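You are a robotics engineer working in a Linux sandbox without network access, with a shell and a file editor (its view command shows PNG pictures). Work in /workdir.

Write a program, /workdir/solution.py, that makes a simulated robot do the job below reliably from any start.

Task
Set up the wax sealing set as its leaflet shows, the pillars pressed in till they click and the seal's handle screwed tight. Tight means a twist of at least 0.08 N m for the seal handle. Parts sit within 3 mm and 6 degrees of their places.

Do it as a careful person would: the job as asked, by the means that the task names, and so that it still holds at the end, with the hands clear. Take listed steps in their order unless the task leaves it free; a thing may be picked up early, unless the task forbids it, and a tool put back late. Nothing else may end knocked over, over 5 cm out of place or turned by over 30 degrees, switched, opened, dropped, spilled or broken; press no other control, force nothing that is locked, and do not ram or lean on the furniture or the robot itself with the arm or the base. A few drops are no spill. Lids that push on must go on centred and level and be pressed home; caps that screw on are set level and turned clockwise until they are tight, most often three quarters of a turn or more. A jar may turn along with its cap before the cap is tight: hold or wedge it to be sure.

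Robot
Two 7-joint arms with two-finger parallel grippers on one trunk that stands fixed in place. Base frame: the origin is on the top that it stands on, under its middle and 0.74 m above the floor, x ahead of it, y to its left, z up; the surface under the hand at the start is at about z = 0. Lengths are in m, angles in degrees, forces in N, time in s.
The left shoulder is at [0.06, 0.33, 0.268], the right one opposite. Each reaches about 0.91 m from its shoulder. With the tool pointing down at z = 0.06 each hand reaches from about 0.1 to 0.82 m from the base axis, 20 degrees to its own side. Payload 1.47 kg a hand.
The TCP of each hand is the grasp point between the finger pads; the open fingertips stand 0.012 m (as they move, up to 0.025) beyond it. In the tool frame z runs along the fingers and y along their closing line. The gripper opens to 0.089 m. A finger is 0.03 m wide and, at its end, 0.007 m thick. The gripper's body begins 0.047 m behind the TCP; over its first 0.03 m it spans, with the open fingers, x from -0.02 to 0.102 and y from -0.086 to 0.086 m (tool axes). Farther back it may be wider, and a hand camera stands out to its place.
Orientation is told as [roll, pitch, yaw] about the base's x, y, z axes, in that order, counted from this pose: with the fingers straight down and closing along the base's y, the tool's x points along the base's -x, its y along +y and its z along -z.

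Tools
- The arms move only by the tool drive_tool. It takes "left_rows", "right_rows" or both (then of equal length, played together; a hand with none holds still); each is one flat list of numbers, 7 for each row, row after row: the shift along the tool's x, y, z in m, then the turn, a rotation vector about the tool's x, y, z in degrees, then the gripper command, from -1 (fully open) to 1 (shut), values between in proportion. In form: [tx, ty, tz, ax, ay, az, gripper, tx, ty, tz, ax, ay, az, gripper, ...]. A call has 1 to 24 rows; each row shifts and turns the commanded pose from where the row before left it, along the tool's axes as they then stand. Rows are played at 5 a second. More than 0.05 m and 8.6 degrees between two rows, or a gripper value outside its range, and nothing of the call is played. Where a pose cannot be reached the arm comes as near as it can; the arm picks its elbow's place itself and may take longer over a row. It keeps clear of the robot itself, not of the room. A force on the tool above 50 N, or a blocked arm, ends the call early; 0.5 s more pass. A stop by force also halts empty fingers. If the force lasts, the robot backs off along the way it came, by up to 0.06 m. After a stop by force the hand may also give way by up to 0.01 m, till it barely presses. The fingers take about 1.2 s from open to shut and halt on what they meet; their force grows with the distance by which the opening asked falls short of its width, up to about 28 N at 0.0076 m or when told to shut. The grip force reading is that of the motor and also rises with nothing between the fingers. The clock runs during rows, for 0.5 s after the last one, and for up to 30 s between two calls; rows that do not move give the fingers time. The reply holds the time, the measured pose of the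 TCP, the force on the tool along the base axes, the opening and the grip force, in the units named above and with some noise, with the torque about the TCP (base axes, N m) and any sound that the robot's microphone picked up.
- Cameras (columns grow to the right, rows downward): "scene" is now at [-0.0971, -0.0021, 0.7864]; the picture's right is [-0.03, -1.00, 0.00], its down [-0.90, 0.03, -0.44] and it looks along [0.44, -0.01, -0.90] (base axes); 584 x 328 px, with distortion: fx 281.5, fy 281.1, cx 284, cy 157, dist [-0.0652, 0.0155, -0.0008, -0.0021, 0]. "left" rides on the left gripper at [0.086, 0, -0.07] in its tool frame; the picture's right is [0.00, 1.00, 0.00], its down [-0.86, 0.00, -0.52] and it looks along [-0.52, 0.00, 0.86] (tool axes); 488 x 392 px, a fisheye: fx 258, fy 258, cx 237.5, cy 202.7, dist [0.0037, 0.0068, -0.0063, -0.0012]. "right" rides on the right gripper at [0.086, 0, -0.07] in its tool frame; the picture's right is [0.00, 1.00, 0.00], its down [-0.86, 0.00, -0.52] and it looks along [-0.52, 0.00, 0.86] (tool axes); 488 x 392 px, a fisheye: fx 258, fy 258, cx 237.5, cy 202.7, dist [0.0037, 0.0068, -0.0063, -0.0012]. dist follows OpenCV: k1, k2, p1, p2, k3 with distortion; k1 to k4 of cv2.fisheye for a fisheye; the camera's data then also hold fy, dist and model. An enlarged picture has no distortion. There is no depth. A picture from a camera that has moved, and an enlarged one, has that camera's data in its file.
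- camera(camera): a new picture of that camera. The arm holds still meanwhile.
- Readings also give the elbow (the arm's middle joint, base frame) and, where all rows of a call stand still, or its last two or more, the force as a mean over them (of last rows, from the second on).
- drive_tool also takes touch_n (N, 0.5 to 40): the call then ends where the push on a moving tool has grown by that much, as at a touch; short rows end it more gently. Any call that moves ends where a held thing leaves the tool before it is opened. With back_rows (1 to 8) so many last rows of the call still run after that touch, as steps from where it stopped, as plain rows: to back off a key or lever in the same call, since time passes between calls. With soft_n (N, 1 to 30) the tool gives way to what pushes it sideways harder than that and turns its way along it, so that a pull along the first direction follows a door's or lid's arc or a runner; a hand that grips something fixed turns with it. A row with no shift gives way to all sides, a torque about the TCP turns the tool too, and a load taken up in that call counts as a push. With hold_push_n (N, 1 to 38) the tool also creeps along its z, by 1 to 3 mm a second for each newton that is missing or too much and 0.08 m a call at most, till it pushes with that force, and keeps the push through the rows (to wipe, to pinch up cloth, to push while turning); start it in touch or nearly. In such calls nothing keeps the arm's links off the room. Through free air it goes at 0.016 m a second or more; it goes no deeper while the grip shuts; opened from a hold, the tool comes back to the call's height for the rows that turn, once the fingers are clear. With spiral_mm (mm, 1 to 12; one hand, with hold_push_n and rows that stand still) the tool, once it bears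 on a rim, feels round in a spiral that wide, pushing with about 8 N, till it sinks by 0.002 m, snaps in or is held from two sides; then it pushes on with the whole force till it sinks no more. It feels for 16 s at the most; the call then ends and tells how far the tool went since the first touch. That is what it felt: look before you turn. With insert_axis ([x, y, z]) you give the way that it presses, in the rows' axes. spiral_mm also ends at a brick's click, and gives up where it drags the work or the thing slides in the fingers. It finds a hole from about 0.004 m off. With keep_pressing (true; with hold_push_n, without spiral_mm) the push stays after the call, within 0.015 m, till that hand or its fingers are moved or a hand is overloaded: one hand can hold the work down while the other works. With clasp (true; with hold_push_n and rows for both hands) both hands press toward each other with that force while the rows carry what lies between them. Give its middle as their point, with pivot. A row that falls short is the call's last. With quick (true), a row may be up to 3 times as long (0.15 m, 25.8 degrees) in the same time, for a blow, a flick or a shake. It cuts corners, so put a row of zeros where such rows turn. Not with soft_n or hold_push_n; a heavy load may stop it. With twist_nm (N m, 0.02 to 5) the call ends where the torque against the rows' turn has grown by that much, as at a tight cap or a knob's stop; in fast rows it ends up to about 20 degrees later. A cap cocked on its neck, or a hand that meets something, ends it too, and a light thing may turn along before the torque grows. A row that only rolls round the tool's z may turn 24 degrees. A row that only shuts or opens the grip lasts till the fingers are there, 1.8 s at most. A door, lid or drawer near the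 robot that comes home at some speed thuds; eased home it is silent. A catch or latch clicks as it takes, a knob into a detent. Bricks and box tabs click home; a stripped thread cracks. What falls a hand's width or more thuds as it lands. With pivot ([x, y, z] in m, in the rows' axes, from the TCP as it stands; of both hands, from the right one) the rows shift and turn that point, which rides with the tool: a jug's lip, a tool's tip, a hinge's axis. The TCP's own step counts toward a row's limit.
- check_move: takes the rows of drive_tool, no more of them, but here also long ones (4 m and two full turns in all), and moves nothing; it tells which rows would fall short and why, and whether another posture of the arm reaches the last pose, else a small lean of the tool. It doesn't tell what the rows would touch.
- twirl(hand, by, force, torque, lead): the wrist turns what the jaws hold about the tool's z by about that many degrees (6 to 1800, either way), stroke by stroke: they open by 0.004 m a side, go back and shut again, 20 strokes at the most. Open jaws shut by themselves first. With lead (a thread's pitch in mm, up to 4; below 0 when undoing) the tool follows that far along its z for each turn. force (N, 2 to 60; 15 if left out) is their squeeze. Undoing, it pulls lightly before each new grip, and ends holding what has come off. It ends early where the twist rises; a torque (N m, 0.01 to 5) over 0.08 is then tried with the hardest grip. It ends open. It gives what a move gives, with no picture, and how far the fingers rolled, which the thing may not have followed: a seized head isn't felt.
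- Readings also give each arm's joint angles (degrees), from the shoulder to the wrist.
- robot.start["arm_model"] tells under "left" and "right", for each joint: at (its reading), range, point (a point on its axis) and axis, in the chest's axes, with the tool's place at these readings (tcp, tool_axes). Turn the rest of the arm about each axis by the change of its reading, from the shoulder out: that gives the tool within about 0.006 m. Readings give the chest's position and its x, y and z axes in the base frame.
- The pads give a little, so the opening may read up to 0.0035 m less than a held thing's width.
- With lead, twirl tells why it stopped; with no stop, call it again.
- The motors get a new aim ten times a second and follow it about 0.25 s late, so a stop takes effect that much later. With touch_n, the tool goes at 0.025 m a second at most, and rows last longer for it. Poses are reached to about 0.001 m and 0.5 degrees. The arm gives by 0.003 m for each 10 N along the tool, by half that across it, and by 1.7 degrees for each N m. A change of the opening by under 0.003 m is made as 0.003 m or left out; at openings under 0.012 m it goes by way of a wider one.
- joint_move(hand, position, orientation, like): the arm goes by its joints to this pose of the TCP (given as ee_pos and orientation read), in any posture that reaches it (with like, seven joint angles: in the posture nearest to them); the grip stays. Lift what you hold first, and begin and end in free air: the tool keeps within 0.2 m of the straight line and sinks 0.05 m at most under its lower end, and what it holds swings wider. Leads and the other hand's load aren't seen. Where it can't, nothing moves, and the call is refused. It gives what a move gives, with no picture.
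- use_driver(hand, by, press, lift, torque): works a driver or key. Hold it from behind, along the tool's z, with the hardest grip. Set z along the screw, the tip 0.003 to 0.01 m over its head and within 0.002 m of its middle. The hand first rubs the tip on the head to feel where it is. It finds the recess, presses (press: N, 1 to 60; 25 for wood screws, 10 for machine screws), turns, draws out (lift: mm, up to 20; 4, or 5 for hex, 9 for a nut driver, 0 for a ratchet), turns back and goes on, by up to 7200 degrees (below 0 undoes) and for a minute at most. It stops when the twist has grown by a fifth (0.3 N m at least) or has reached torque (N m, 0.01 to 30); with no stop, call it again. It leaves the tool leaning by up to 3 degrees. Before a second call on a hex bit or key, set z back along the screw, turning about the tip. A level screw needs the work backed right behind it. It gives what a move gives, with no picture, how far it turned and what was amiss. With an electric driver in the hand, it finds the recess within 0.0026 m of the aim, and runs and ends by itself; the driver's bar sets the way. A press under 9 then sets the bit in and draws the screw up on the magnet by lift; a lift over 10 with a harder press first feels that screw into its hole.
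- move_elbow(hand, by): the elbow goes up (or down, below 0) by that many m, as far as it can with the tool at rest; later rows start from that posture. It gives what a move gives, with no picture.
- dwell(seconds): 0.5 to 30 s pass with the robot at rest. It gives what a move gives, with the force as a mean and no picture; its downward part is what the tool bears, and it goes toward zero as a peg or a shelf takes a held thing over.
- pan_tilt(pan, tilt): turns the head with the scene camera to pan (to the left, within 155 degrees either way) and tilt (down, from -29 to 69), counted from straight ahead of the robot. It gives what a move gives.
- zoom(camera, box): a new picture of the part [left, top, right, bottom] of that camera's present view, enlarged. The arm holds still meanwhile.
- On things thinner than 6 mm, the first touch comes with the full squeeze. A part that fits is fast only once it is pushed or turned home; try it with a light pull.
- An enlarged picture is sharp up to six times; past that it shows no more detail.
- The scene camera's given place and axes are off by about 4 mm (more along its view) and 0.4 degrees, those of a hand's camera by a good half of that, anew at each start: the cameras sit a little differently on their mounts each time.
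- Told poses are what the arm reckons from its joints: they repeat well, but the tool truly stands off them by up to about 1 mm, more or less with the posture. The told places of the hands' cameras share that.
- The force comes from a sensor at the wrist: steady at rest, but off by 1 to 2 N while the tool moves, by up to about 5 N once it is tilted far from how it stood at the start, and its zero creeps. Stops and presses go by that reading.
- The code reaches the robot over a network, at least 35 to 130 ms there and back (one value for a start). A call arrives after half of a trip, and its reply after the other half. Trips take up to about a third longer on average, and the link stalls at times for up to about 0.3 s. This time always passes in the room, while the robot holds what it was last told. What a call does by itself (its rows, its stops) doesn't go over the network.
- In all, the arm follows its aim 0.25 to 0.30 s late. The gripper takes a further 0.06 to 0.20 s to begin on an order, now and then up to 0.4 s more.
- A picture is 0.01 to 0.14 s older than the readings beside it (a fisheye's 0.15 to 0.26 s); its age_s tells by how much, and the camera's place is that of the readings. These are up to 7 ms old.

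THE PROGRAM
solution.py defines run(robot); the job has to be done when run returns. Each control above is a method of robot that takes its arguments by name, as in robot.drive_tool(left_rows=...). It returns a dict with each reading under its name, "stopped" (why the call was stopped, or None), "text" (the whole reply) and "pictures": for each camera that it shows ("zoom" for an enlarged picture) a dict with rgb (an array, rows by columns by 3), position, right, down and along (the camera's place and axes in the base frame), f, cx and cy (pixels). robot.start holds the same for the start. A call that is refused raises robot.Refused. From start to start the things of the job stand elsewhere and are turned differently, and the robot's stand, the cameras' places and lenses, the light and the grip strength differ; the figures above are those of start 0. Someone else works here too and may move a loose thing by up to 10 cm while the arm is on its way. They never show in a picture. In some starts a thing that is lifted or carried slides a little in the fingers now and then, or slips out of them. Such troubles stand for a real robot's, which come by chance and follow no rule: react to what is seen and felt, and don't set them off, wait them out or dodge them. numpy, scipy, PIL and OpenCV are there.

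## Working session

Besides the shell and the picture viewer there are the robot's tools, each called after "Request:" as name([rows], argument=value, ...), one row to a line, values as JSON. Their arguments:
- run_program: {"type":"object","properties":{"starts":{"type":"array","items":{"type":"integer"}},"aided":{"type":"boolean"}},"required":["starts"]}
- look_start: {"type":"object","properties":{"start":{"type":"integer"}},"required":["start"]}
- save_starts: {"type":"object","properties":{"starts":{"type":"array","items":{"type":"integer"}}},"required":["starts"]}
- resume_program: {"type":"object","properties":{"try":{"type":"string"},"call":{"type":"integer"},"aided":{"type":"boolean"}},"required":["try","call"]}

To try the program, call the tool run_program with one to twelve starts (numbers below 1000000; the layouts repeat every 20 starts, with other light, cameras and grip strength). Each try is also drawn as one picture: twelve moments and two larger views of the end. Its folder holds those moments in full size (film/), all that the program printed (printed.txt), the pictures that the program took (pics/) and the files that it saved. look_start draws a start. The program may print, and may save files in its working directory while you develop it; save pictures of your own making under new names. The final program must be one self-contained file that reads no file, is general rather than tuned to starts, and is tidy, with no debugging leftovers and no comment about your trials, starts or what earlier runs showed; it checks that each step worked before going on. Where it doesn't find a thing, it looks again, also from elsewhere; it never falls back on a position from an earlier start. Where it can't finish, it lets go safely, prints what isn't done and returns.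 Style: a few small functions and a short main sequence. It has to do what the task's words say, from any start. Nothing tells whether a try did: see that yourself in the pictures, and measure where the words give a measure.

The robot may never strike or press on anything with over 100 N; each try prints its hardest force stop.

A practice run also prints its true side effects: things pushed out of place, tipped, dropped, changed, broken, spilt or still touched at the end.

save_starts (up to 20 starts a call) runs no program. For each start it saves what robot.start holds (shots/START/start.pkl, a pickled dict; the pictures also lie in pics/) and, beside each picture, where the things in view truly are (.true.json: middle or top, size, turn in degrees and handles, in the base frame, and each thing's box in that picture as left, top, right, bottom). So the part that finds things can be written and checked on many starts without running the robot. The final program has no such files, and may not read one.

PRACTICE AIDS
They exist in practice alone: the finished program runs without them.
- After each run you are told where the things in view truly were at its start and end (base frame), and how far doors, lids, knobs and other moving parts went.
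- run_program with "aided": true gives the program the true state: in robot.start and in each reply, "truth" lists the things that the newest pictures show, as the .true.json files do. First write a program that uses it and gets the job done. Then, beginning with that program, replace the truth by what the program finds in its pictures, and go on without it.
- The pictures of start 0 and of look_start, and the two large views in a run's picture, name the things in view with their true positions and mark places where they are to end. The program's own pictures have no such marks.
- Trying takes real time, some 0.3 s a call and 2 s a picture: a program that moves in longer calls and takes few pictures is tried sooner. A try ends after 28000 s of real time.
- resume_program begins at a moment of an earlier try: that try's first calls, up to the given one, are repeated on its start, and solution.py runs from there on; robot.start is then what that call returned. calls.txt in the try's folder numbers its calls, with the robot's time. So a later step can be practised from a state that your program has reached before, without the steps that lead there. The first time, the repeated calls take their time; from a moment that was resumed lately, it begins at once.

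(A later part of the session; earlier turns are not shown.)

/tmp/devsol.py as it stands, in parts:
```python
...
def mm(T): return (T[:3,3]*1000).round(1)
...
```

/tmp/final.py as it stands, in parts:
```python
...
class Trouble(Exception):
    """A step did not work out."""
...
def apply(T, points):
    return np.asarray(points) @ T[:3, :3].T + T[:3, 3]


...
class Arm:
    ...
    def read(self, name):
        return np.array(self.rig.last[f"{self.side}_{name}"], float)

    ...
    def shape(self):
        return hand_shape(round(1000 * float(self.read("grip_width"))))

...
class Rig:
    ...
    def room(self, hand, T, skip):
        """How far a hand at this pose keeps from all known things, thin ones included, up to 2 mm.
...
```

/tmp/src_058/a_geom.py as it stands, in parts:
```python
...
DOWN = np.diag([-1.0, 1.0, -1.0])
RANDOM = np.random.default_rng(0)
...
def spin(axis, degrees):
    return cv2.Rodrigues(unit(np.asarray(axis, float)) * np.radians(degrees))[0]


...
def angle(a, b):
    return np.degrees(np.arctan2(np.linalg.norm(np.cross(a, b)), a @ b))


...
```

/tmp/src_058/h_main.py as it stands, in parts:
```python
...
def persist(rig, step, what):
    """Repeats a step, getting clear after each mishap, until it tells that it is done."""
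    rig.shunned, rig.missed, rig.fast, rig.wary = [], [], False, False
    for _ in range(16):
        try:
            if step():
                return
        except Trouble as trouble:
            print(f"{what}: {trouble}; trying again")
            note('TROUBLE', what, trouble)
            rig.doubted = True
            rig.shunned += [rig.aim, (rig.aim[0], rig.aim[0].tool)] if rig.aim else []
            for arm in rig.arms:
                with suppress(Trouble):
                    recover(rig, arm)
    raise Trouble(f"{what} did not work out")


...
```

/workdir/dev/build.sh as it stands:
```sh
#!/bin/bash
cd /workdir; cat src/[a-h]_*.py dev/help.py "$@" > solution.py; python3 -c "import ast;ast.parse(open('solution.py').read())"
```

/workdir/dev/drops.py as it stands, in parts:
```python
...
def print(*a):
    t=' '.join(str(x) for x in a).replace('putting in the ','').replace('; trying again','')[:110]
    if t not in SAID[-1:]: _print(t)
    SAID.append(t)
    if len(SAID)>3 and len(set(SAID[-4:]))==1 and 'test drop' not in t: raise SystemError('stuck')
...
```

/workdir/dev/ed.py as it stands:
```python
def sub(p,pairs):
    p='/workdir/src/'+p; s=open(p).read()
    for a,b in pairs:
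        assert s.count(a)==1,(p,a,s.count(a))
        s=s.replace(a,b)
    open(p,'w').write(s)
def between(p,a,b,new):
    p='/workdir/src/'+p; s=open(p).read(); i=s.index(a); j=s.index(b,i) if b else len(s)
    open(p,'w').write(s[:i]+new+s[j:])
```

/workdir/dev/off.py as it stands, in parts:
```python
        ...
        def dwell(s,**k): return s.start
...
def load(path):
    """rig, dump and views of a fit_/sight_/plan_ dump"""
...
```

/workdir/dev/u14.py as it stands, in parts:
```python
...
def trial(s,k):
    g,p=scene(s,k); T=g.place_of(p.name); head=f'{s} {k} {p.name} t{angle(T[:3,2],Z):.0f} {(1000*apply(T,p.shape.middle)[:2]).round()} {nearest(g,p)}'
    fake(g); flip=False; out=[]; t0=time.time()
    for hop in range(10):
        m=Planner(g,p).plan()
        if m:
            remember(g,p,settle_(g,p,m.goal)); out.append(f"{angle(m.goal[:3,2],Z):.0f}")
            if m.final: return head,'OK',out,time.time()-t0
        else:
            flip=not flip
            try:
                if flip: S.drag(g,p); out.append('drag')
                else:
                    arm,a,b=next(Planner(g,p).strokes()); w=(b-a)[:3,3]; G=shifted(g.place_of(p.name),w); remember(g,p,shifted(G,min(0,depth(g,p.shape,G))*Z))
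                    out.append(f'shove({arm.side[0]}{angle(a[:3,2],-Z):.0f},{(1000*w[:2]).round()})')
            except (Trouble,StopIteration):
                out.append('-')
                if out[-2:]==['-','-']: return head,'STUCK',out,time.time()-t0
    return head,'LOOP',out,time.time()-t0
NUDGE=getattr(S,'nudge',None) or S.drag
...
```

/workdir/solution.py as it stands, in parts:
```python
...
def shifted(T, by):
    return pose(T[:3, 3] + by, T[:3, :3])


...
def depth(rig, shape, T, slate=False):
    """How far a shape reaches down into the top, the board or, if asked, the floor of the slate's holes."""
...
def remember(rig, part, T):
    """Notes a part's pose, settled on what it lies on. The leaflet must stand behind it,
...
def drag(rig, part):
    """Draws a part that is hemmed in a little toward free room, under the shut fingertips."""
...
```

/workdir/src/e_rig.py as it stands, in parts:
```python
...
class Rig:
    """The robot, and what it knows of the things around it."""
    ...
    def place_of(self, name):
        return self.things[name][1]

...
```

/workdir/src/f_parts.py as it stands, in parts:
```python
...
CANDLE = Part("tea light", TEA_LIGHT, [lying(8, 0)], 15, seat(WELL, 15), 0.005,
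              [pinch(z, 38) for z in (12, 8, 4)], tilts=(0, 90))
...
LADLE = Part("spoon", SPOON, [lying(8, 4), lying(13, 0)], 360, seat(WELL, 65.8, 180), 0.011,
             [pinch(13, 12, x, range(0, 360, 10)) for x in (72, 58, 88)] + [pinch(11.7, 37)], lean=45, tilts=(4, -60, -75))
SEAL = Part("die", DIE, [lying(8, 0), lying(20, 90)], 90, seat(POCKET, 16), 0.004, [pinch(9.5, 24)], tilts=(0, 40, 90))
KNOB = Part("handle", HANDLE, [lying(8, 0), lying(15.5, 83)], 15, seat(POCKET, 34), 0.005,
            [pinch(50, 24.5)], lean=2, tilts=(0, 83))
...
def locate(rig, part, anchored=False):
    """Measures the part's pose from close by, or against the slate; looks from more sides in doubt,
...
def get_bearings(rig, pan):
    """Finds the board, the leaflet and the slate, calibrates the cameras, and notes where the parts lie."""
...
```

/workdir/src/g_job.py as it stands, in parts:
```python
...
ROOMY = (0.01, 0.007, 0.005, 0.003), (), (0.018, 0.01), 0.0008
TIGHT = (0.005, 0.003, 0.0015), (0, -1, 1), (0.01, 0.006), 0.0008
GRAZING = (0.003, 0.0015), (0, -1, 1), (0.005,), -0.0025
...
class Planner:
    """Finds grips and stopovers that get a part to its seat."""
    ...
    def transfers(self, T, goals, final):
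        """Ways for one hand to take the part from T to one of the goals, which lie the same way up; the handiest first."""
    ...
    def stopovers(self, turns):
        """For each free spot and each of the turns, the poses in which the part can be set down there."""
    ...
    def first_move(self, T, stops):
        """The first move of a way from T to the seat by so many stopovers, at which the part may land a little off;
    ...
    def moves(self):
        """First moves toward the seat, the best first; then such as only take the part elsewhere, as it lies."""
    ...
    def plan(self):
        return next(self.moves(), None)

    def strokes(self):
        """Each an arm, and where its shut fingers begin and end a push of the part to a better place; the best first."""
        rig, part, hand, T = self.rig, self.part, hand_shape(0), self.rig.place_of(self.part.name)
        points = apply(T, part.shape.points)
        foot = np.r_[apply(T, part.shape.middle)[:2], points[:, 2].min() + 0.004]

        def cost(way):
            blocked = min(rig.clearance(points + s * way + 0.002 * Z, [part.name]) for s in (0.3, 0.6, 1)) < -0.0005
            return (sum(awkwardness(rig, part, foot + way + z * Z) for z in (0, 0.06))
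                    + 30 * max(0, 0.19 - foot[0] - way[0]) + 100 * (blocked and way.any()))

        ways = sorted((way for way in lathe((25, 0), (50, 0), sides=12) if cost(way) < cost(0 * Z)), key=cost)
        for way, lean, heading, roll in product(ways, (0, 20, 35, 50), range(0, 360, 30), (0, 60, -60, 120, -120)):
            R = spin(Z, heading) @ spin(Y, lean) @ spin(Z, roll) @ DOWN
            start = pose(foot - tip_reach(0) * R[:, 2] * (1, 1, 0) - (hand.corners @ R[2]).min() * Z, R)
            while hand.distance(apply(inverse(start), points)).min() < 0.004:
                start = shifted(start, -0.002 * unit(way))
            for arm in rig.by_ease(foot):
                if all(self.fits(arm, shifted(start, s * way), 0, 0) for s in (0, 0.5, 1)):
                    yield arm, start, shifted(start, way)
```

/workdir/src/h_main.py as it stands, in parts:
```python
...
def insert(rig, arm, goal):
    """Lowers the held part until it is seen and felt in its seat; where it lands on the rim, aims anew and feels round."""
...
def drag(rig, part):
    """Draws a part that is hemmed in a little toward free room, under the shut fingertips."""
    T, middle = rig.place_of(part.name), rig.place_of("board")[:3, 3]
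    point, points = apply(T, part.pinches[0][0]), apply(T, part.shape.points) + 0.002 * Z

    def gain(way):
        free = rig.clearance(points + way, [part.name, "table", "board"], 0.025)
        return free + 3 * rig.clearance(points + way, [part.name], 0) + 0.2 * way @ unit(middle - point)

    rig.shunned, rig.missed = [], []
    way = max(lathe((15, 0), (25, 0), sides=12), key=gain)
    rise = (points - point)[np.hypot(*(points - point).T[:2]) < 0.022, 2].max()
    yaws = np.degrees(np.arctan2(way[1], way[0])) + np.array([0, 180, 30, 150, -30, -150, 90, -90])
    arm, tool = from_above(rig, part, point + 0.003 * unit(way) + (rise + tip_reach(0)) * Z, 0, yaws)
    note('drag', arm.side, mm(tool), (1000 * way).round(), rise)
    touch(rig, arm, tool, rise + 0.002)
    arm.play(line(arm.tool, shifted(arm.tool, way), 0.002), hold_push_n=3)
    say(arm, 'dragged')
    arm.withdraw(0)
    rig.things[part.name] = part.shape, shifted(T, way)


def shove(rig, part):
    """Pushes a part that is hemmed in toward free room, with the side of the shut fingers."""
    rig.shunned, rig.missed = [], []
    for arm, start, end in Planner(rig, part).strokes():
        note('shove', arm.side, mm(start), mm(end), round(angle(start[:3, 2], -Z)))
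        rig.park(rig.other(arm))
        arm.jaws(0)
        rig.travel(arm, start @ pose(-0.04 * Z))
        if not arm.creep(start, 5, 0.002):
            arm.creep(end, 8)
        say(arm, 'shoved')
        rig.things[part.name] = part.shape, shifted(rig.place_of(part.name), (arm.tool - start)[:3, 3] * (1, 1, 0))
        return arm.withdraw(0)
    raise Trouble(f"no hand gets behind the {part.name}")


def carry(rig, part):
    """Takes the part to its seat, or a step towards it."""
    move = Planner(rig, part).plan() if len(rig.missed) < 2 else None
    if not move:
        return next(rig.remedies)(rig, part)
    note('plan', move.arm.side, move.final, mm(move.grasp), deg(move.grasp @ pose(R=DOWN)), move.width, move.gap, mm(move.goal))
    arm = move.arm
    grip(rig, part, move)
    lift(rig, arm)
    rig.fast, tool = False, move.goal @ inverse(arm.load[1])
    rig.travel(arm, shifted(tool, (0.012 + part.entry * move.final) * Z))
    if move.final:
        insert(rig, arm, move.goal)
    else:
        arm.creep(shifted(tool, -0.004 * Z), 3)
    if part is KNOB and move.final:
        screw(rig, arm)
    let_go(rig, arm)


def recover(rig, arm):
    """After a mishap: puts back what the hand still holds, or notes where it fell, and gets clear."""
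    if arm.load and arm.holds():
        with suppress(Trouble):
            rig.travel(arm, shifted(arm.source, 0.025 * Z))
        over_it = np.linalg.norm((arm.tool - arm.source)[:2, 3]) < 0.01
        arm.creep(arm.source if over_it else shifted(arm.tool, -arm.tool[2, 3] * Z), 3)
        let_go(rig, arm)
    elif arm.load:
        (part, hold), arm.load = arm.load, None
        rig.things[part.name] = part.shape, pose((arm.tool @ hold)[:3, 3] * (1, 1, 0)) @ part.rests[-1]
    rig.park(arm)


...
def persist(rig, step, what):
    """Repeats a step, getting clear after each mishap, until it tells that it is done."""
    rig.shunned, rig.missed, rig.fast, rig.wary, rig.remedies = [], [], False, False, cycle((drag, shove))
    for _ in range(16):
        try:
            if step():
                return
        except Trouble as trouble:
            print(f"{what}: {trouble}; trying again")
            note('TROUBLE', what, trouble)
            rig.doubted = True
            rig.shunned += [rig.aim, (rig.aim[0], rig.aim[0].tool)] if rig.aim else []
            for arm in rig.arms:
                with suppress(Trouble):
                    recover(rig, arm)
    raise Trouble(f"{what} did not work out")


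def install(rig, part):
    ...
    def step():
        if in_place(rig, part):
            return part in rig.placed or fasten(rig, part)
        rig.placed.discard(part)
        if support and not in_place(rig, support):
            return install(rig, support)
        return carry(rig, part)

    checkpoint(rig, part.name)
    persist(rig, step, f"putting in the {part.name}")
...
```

```bash
cd /workdir; cat > dev/resume2.py <<'P'

def run(robot):
    r=robot.dwell(seconds=0.5)
    robot.start=pickle.load(open(f'/workdir/shots/{START}/start.pkl','rb'))
    rig=Rig(robot); rig.last=r
    persist(rig, lambda: get_bearings(rig, 0), "finding the set")
    def guarded(f):
        try: f()
        except Trouble as t:
            print('trouble',t)
            for arm in rig.arms:
                with suppress(Trouble): recover(rig,arm)
    for part in SHOVED:
        def one():
            locate(rig,part); a=rig.place_of(part.name); shove(rig,part); b=rig.place_of(part.name); locate(rig,part); c=rig.place_of(part.name)
            print(part.name,'from',mm(a),round(angle(a[:3,2],Z)),'meant',mm(b),'got',mm(c),round(angle(c[:3,2],Z)))
        guarded(one)
    def do(move):
        keep=Planner.plan; Planner.plan=lambda s: move
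        try: carry(rig,LADLE)
        finally: Planner.plan=keep
    def flip():
        locate(rig,LADLE); T=rig.place_of(LADLE.name); P=Planner(rig,LADLE); P.bites,P.sides,P.gaps,P.room=TIGHT
        m=next((m for goals in P.stopovers([spin(Y,-103)]) for m in P.transfers(T,goals,False)),None)
        if m is None:
            m=next((m for goals in P.stopovers([T[:3,:3]]) for m in P.transfers(T,RANDOM.permutation(goals)[:2],False)),None)
        do(m); locate(rig,LADLE); print('spoon set at',round(angle(m.goal[:3,2],Z)),'now',round(angle(rig.place_of(LADLE.name)[:3,2],Z)))
    for _ in range(5*FLIP):
        if rig.things.get(LADLE.name) and rig.place_of(LADLE.name)[2,2]<0: break
        guarded(flip)
    for _ in range(6*FLIP):
        def back():
            m=Planner(rig,LADLE).plan()
            if m.final: print('spoon ready'); raise StopIteration
            do(m); locate(rig,LADLE); print('spoon set at',round(angle(m.goal[:3,2],Z)),'now',round(angle(rig.place_of(LADLE.name)[:3,2],Z)))
        try: guarded(back)
        except StopIteration: break
    for arm in rig.arms:
        with suppress(Trouble): recover(rig,arm)
P
cat > /tmp/cfg.py <<'P'
START,SHOVED,FLIP=101,(SEAL,SEAL,KNOB,CANDLE),1
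P
dev/build.sh dev/resume2.py /tmp/cfg.py
```

```text
(no output)
```

Request:
resume_program(try="059_start101", call=1)

```text
start 101: the program ran to its end; ended at 581 s after 227 calls; force stops 0; side effects: none; picture: runs/062_start101/film.png
truly, at the start (base frame, m): slate foot middle [0.312, -0.04, 0.018], turned 83.0 degrees; tea light middle [0.207, -0.002, 0.016], turned -116.0 degrees; stove plate middle [0.205, 0.187, 0.02], turned -89.0 degrees; melting spoon middle [0.312, -0.245, 0.023], turned -89.0 degrees; seal die middle [0.165, -0.288, 0.02], turned -121.0 degrees; brass pillar middle [0.305, 0.224, 0.046], turned -89.0 degrees; brass pillar middle [0.306, 0.179, 0.046], turned -89.0 degrees; brass pillar middle [0.306, 0.134, 0.046], turned -89.0 degrees; brass pillar middle [0.307, 0.089, 0.046], turned -89.0 degrees; seal handle middle [0.271, -0.364, 0.015], turned -32.0 degrees; sealing leaflet middle [0.513, 0.016, 0.133], turned -88.0 degrees; sealing project board middle [0.249, -0.047, 0.012], turned -89.0 degrees; painting cloth middle [0.261, 0.457, 0.02], its own corners [[0.243, 0.454, 0.001], [0.202, 0.376, 0.007], [0.306, 0.427, 0.001], [0.355, 0.563, 0.018]], 29% lying open
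truly, at the end (base frame, m): slate foot middle [0.312, -0.04, 0.018], turned 83.0 degrees; tea light middle [0.207, -0.002, 0.016], turned -116.0 degrees; stove plate middle [0.205, 0.187, 0.02], turned -89.0 degrees; melting spoon middle [0.247, 0.038, 0.024], turned -62.0 degrees; seal die middle [0.187, -0.319, 0.02], turned -134.0 degrees; brass pillar middle [0.305, 0.224, 0.046], turned -89.0 degrees; brass pillar middle [0.306, 0.179, 0.046], turned -89.0 degrees; brass pillar middle [0.306, 0.134, 0.046], turned -89.0 degrees; brass pillar middle [0.307, 0.089, 0.046], turned -89.0 degrees; seal handle middle [0.292, -0.366, 0.014], turned -16.0 degrees; painting cloth middle [0.261, 0.457, 0.02], its own corners [[0.243, 0.454, 0.001], [0.202, 0.376, 0.007], [0.306, 0.427, 0.001], [0.355, 0.563, 0.018]], 29% lying open
die from [ 162.8 -287.7    8.1] 0 meant [ 174.6 -308.     8.1] got [ 168.9 -294.9    8.1] 0
die from [ 168.7 -296.2    8.1] 0 meant [ 188.6 -329.8    8.1] got [ 187.4 -319.7    8.1] 0
handle from [ 274.9 -332.1   19. ] 96 meant [ 321.7 -331.7   19. ] got [ 287.  -334.5   16.4] 94
trouble no hand gets behind the tea light
spoon set at 103 now 174
spoon set at 75 now 8
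spoon ready
```

```bash
cd /workdir; grep -E "shove|plan |drag|TROUBLE|STOP|HEARD" runs/062_start101/log.txt | sed 's/  */ /g' | cut -c1-200
```

```text
[53] shove right [ 155.9 -247.8 40. ] [ 180.9 -291.1 40. ] 35
[65] shoved 160.2 z [0.1677, -0.2681, 0.0402] w 0.0 F [0.8, 0.4, 3.1] M [0.04, 0.03, -0.03] stopped in row 3 (right hand): the force on the tool changed by as much as was asked; the 
[83] shove right [ 163.7 -263.3 40. ] [ 188.7 -306.6 40. ] 35
[95] shoved 227.1 z [0.1836, -0.2969, 0.0397] w 0.0 F [0.4, 0.1, 0.3] M [0.01, 0.02, 0.0] stopped in row 17 (right hand): the force on the tool changed by as much as was asked; the
[112] shove right [ 229.2 -364.6 31.9] [ 279.2 -364.6 31.9] 35
[119] shoved 283.0 z [0.276, -0.3643, 0.0321] w 0.0 F [0.4, -0.3, 0.8] M [0.05, 0.03, -0.04] stopped in row 3 (right hand): the force on the tool changed by as much as was asked; the 
[151] plan right False [78.7 3.7 34.3] [-9.5 44.9 -3.9] 0.012 0.01 [ 160.1 -112.2 28.9]
[185] plan right False [78.7 0. -8.6] [ 0. 135. 0.] 0.012 0.01 [230.9 73.5 23.1]
```

```bash
cd /workdir; python3 - <<'P'
import sys; sys.path.insert(0,'dev')
from ed import *
sub('g_job.py',[('''        for way, lean, heading, roll in product(ways, (0, 20, 35, 50), range(0, 360, 30), (0, 60, -60, 120, -120)):
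            R = spin(Z, heading) @ spin(Y, lean) @ spin(Z, roll) @ DOWN
''','''        sides = sorted(range(-180, 180, 30), key=abs)      # fingers that trail the push jam least
        for way, lean, side, roll in product(ways, (0, 20, 35, 50), sides, (0, 60, -60, 120, -120)):
            R = spin(Z, np.degrees(np.arctan2(-way[1], -way[0])) + side) @ spin(Y, lean) @ spin(Z, roll) @ DOWN
''')])
P
cat > /tmp/cfg.py <<'P'
START,SHOVED,FLIP=103,(SEAL,SEAL,KNOB,CANDLE,LADLE),1
P
dev/build.sh dev/resume2.py /tmp/cfg.py; sed -n '/def moves/,$p' src/g_job.py
```

```text
    def moves(self):
        """First moves toward the seat, the best first; then such as only take the part elsewhere, as it lies."""
        T = self.rig.place_of(self.part.name)
        for (self.bites, self.sides, self.gaps, self.room), stops in product((ROOMY, TIGHT, GRAZING), range(3)):
            yield from filter(None, [self.first_move(T, stops)])
        self.spots = [spot for spot in self.spots if np.linalg.norm(spot - apply(T, self.part.shape.middle)) > 0.04]
        for self.bites, self.sides, self.gaps, self.room in (ROOMY, TIGHT, GRAZING):
            for goals in self.stopovers([T[:3, :3]]):
                yield from self.transfers(T, RANDOM.permutation(goals)[:2], False)

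    def plan(self):
        return next(self.moves(), None)

    def strokes(self):
        """Each an arm, and where its shut fingers begin and end a push of the part to a better place; the best first."""
        rig, part, hand, T = self.rig, self.part, hand_shape(0), self.rig.place_of(self.part.name)
        points = apply(T, part.shape.points)
        foot = np.r_[apply(T, part.shape.middle)[:2], points[:, 2].min() + 0.004]

        def cost(way):
            blocked = min(rig.clearance(points + s * way + 0.002 * Z, [part.name]) for s in (0.3, 0.6, 1)) < -0.0005
            return (sum(awkwardness(rig, part, foot + way + z * Z) for z in (0, 0.06))
                    + 30 * max(0, 0.19 - foot[0] - way[0]) + 100 * (blocked and way.any()))

        ways = sorted((way for way in lathe((25, 0), (50, 0), sides=12) if cost(way) < cost(0 * Z)), key=cost)
        sides = sorted(range(-180, 180, 30), key=abs)      # fingers that trail the push jam least
        for way, lean, side, roll in product(ways, (0, 20, 35, 50), sides, (0, 60, -60, 120, -120)):
            R = spin(Z, np.degrees(np.arctan2(-way[1], -way[0])) + side) @ spin(Y, lean) @ spin(Z, roll) @ DOWN
            start = pose(foot - tip_reach(0) * R[:, 2] * (1, 1, 0) - (hand.corners @ R[2]).min() * Z, R)
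            while hand.distance(apply(inverse(start), points)).min() < 0.004:
                start = shifted(start, -0.002 * unit(way))
            for arm in rig.by_ease(foot):
                if all(self.fits(arm, shifted(start, s * way), 0, 0) for s in (0, 0.5, 1)):
                    yield arm, start, shifted(start, way)
```

Request:
save_starts(starts=[103])

```text
shots/103: start.pkl, pics/000_scene.true.json, pics/000_right.true.json, pics/000_left.true.json
```

```bash
cd /workdir; python3 - <<'P'
import sys; sys.path.insert(0,'dev')
from ed import *
between('g_job.py','    def moves(self):','    def strokes(self):','''    def plan(self):
        for (self.bites, self.sides, self.gaps, self.room), stops in product((ROOMY, TIGHT, GRAZING), range(3)):
            move = self.first_move(self.rig.place_of(self.part.name), stops)
            if move:
                return move
        return None

    def detours(self):
        """Moves that only take the part to another spot and turn it there by chance, the same way up as it lies."""
        T = self.rig.place_of(self.part.name)
        self.spots = [spot for spot in self.spots if np.linalg.norm(spot - apply(T, self.part.shape.middle)) > 0.04]
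        for self.bites, self.sides, self.gaps, self.room in (ROOMY, TIGHT, GRAZING):
            for goals in self.stopovers([T[:3, :3]]):
                yield from self.transfers(T, RANDOM.permutation(goals)[:2], False)

''')
sub('h_main.py',[('''    rig.shunned, rig.missed = [], []
    way = max(''','''    way = max('''),('''    rig.shunned, rig.missed = [], []
    for arm, start, end''','''    for arm, start, end'''),
('''def carry(rig, part):
    """Takes the part to its seat, or a step towards it."""
    move = Planner(rig, part).plan() if len(rig.missed) < 2 else None
    if not move:
        return next(rig.remedies)(rig, part)
''','''def set_aside(rig, part):
    """Lifts a part that is hemmed in over to free room."""
    for move in Planner(rig, part).detours():
        return carry(rig, part, move)
    raise Trouble(f"no hand gets hold of the {part.name}")


def carry(rig, part, move):
    """Grips the part and takes it to its seat or to a stopover."""
'''),
('''def recover(rig, arm):''','''def advance(rig, part):
    """Takes the part a step towards its seat; where there is no way or grips keep missing, tries to get it free."""
    move = Planner(rig, part).plan() if len(rig.missed) < 2 else None
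    if move:
        return carry(rig, part, move)
    rig.shunned, rig.missed = [], []
    return next(rig.remedies)(rig, part)


def recover(rig, arm):'''),
('''        return carry(rig, part)

    checkpoint''','''        return advance(rig, part)

    checkpoint'''),
('''    rig.shunned, rig.missed, rig.fast, rig.wary, rig.remedies = [], [], False, False, cycle((drag, shove))
    for _ in range(16):''','''    rig.shunned, rig.missed, rig.fast, rig.wary = [], [], False, False
    rig.remedies = cycle((drag, set_aside, shove, set_aside))
    for _ in range(20):''')])
s=open('dev/resume2.py').read()
a=s.index('    def do(move):'); b=s.index('    def flip():')
s=s[:a]+'    def do(move): carry(rig,LADLE,move)\n'+s[b:]
s=s.replace("m=Planner(rig,LADLE).plan()\n","m=Planner(rig,LADLE).plan()\n            if m is None: print('aside'); set_aside(rig,LADLE); locate(rig,LADLE); return\n")
open('dev/resume2.py','w').write(s)
P
dev/final.sh /tmp/final.py; dev/build.sh dev/resume2.py /tmp/cfg.py
```

```text
undefined set()
unused {'__init__', 'run', '_'}
unused attrs set()
allowed {'turns'}
near {'turns'}
1487 lines; longest 125 over 125: 0
```

Request:
resume_program(try="059_start103", call=1)

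```text
start 103: the program ran to its end; ended at 669 s after 235 calls; force stops 0; side effects: none; picture: runs/064_start103/film.png
truly, at the start (base frame, m): slate foot middle [0.271, -0.022, 0.018], turned -92.0 degrees; tea light middle [0.274, 0.302, 0.012], turned -178.0 degrees; stove plate middle [0.204, 0.21, 0.02], turned -90.0 degrees; melting spoon middle [0.336, -0.219, 0.015], turned 72.0 degrees; seal die middle [0.133, -0.134, 0.02], turned -143.0 degrees; brass pillar middle [0.304, 0.246, 0.046], turned -90.0 degrees; brass pillar middle [0.304, 0.201, 0.046], turned -90.0 degrees; brass pillar middle [0.304, 0.156, 0.046], turned -90.0 degrees; brass pillar middle [0.304, 0.111, 0.046], turned -90.0 degrees; seal handle middle [0.202, -0.16, 0.019], turned 124.0 degrees; sealing leaflet middle [0.503, -0.109, 0.133], turned -87.0 degrees; sealing project board middle [0.244, -0.024, 0.012], turned -90.0 degrees; painting cloth middle [0.261, 0.457, 0.02], its own corners [[0.243, 0.454, 0.001], [0.202, 0.376, 0.007], [0.306, 0.427, 0.001], [0.356, 0.563, 0.018]], 29% lying open
truly, at the end (base frame, m): slate foot middle [0.271, -0.022, 0.018], turned -92.0 degrees; tea light middle [0.274, 0.302, 0.012], turned -178.0 degrees; stove plate middle [0.204, 0.21, 0.02], turned -90.0 degrees; melting spoon middle [0.177, 0.08, 0.015], turned 61.0 degrees; seal die middle [0.18, -0.075, 0.02], turned -119.0 degrees; brass pillar middle [0.304, 0.246, 0.046], turned -90.0 degrees; brass pillar middle [0.304, 0.201, 0.046], turned -90.0 degrees; brass pillar middle [0.304, 0.156, 0.046], turned -90.0 degrees; brass pillar middle [0.304, 0.111, 0.046], turned -90.0 degrees; seal handle middle [0.217, -0.173, 0.019], turned 53.0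 degrees; painting cloth middle [0.261, 0.457, 0.02], its own corners [[0.243, 0.454, 0.001], [0.202, 0.376, 0.007], [0.306, 0.427, 0.001], [0.356, 0.563, 0.018]], 29% lying open; sealing leaflet middle [0.503, -0.109, 0.133], turned -87.0 degrees
die from [ 132.1 -134.4    8.1] 0 meant [ 175.9 -109.7    8.1] got [ 160.4 -108.9    8.1] 0
die from [ 160.5 -109.     8.1] 0 meant [185.6 -65.7   8.1] got [179.4 -74.5   8.1] 0
handle from [ 185.1 -131.1   15.5] 82 meant [ 197.6 -153.1   15.5] got [ 195.8 -147.7   15.5] 83
tea light from [273.2 299.9   4.9] 15 meant [273.5 299.6   4.9] got [273.6 299.7   4.5] 14
spoon from [ 322.3 -259.2    9.1] 5 meant [ 347.5 -259.6    9.1] got [ 328.1 -261.4    8.7] 4
spoon set at 103 now 174
trouble the right hand fell short of [0.177 0.138 0.153]
spoon ready
```

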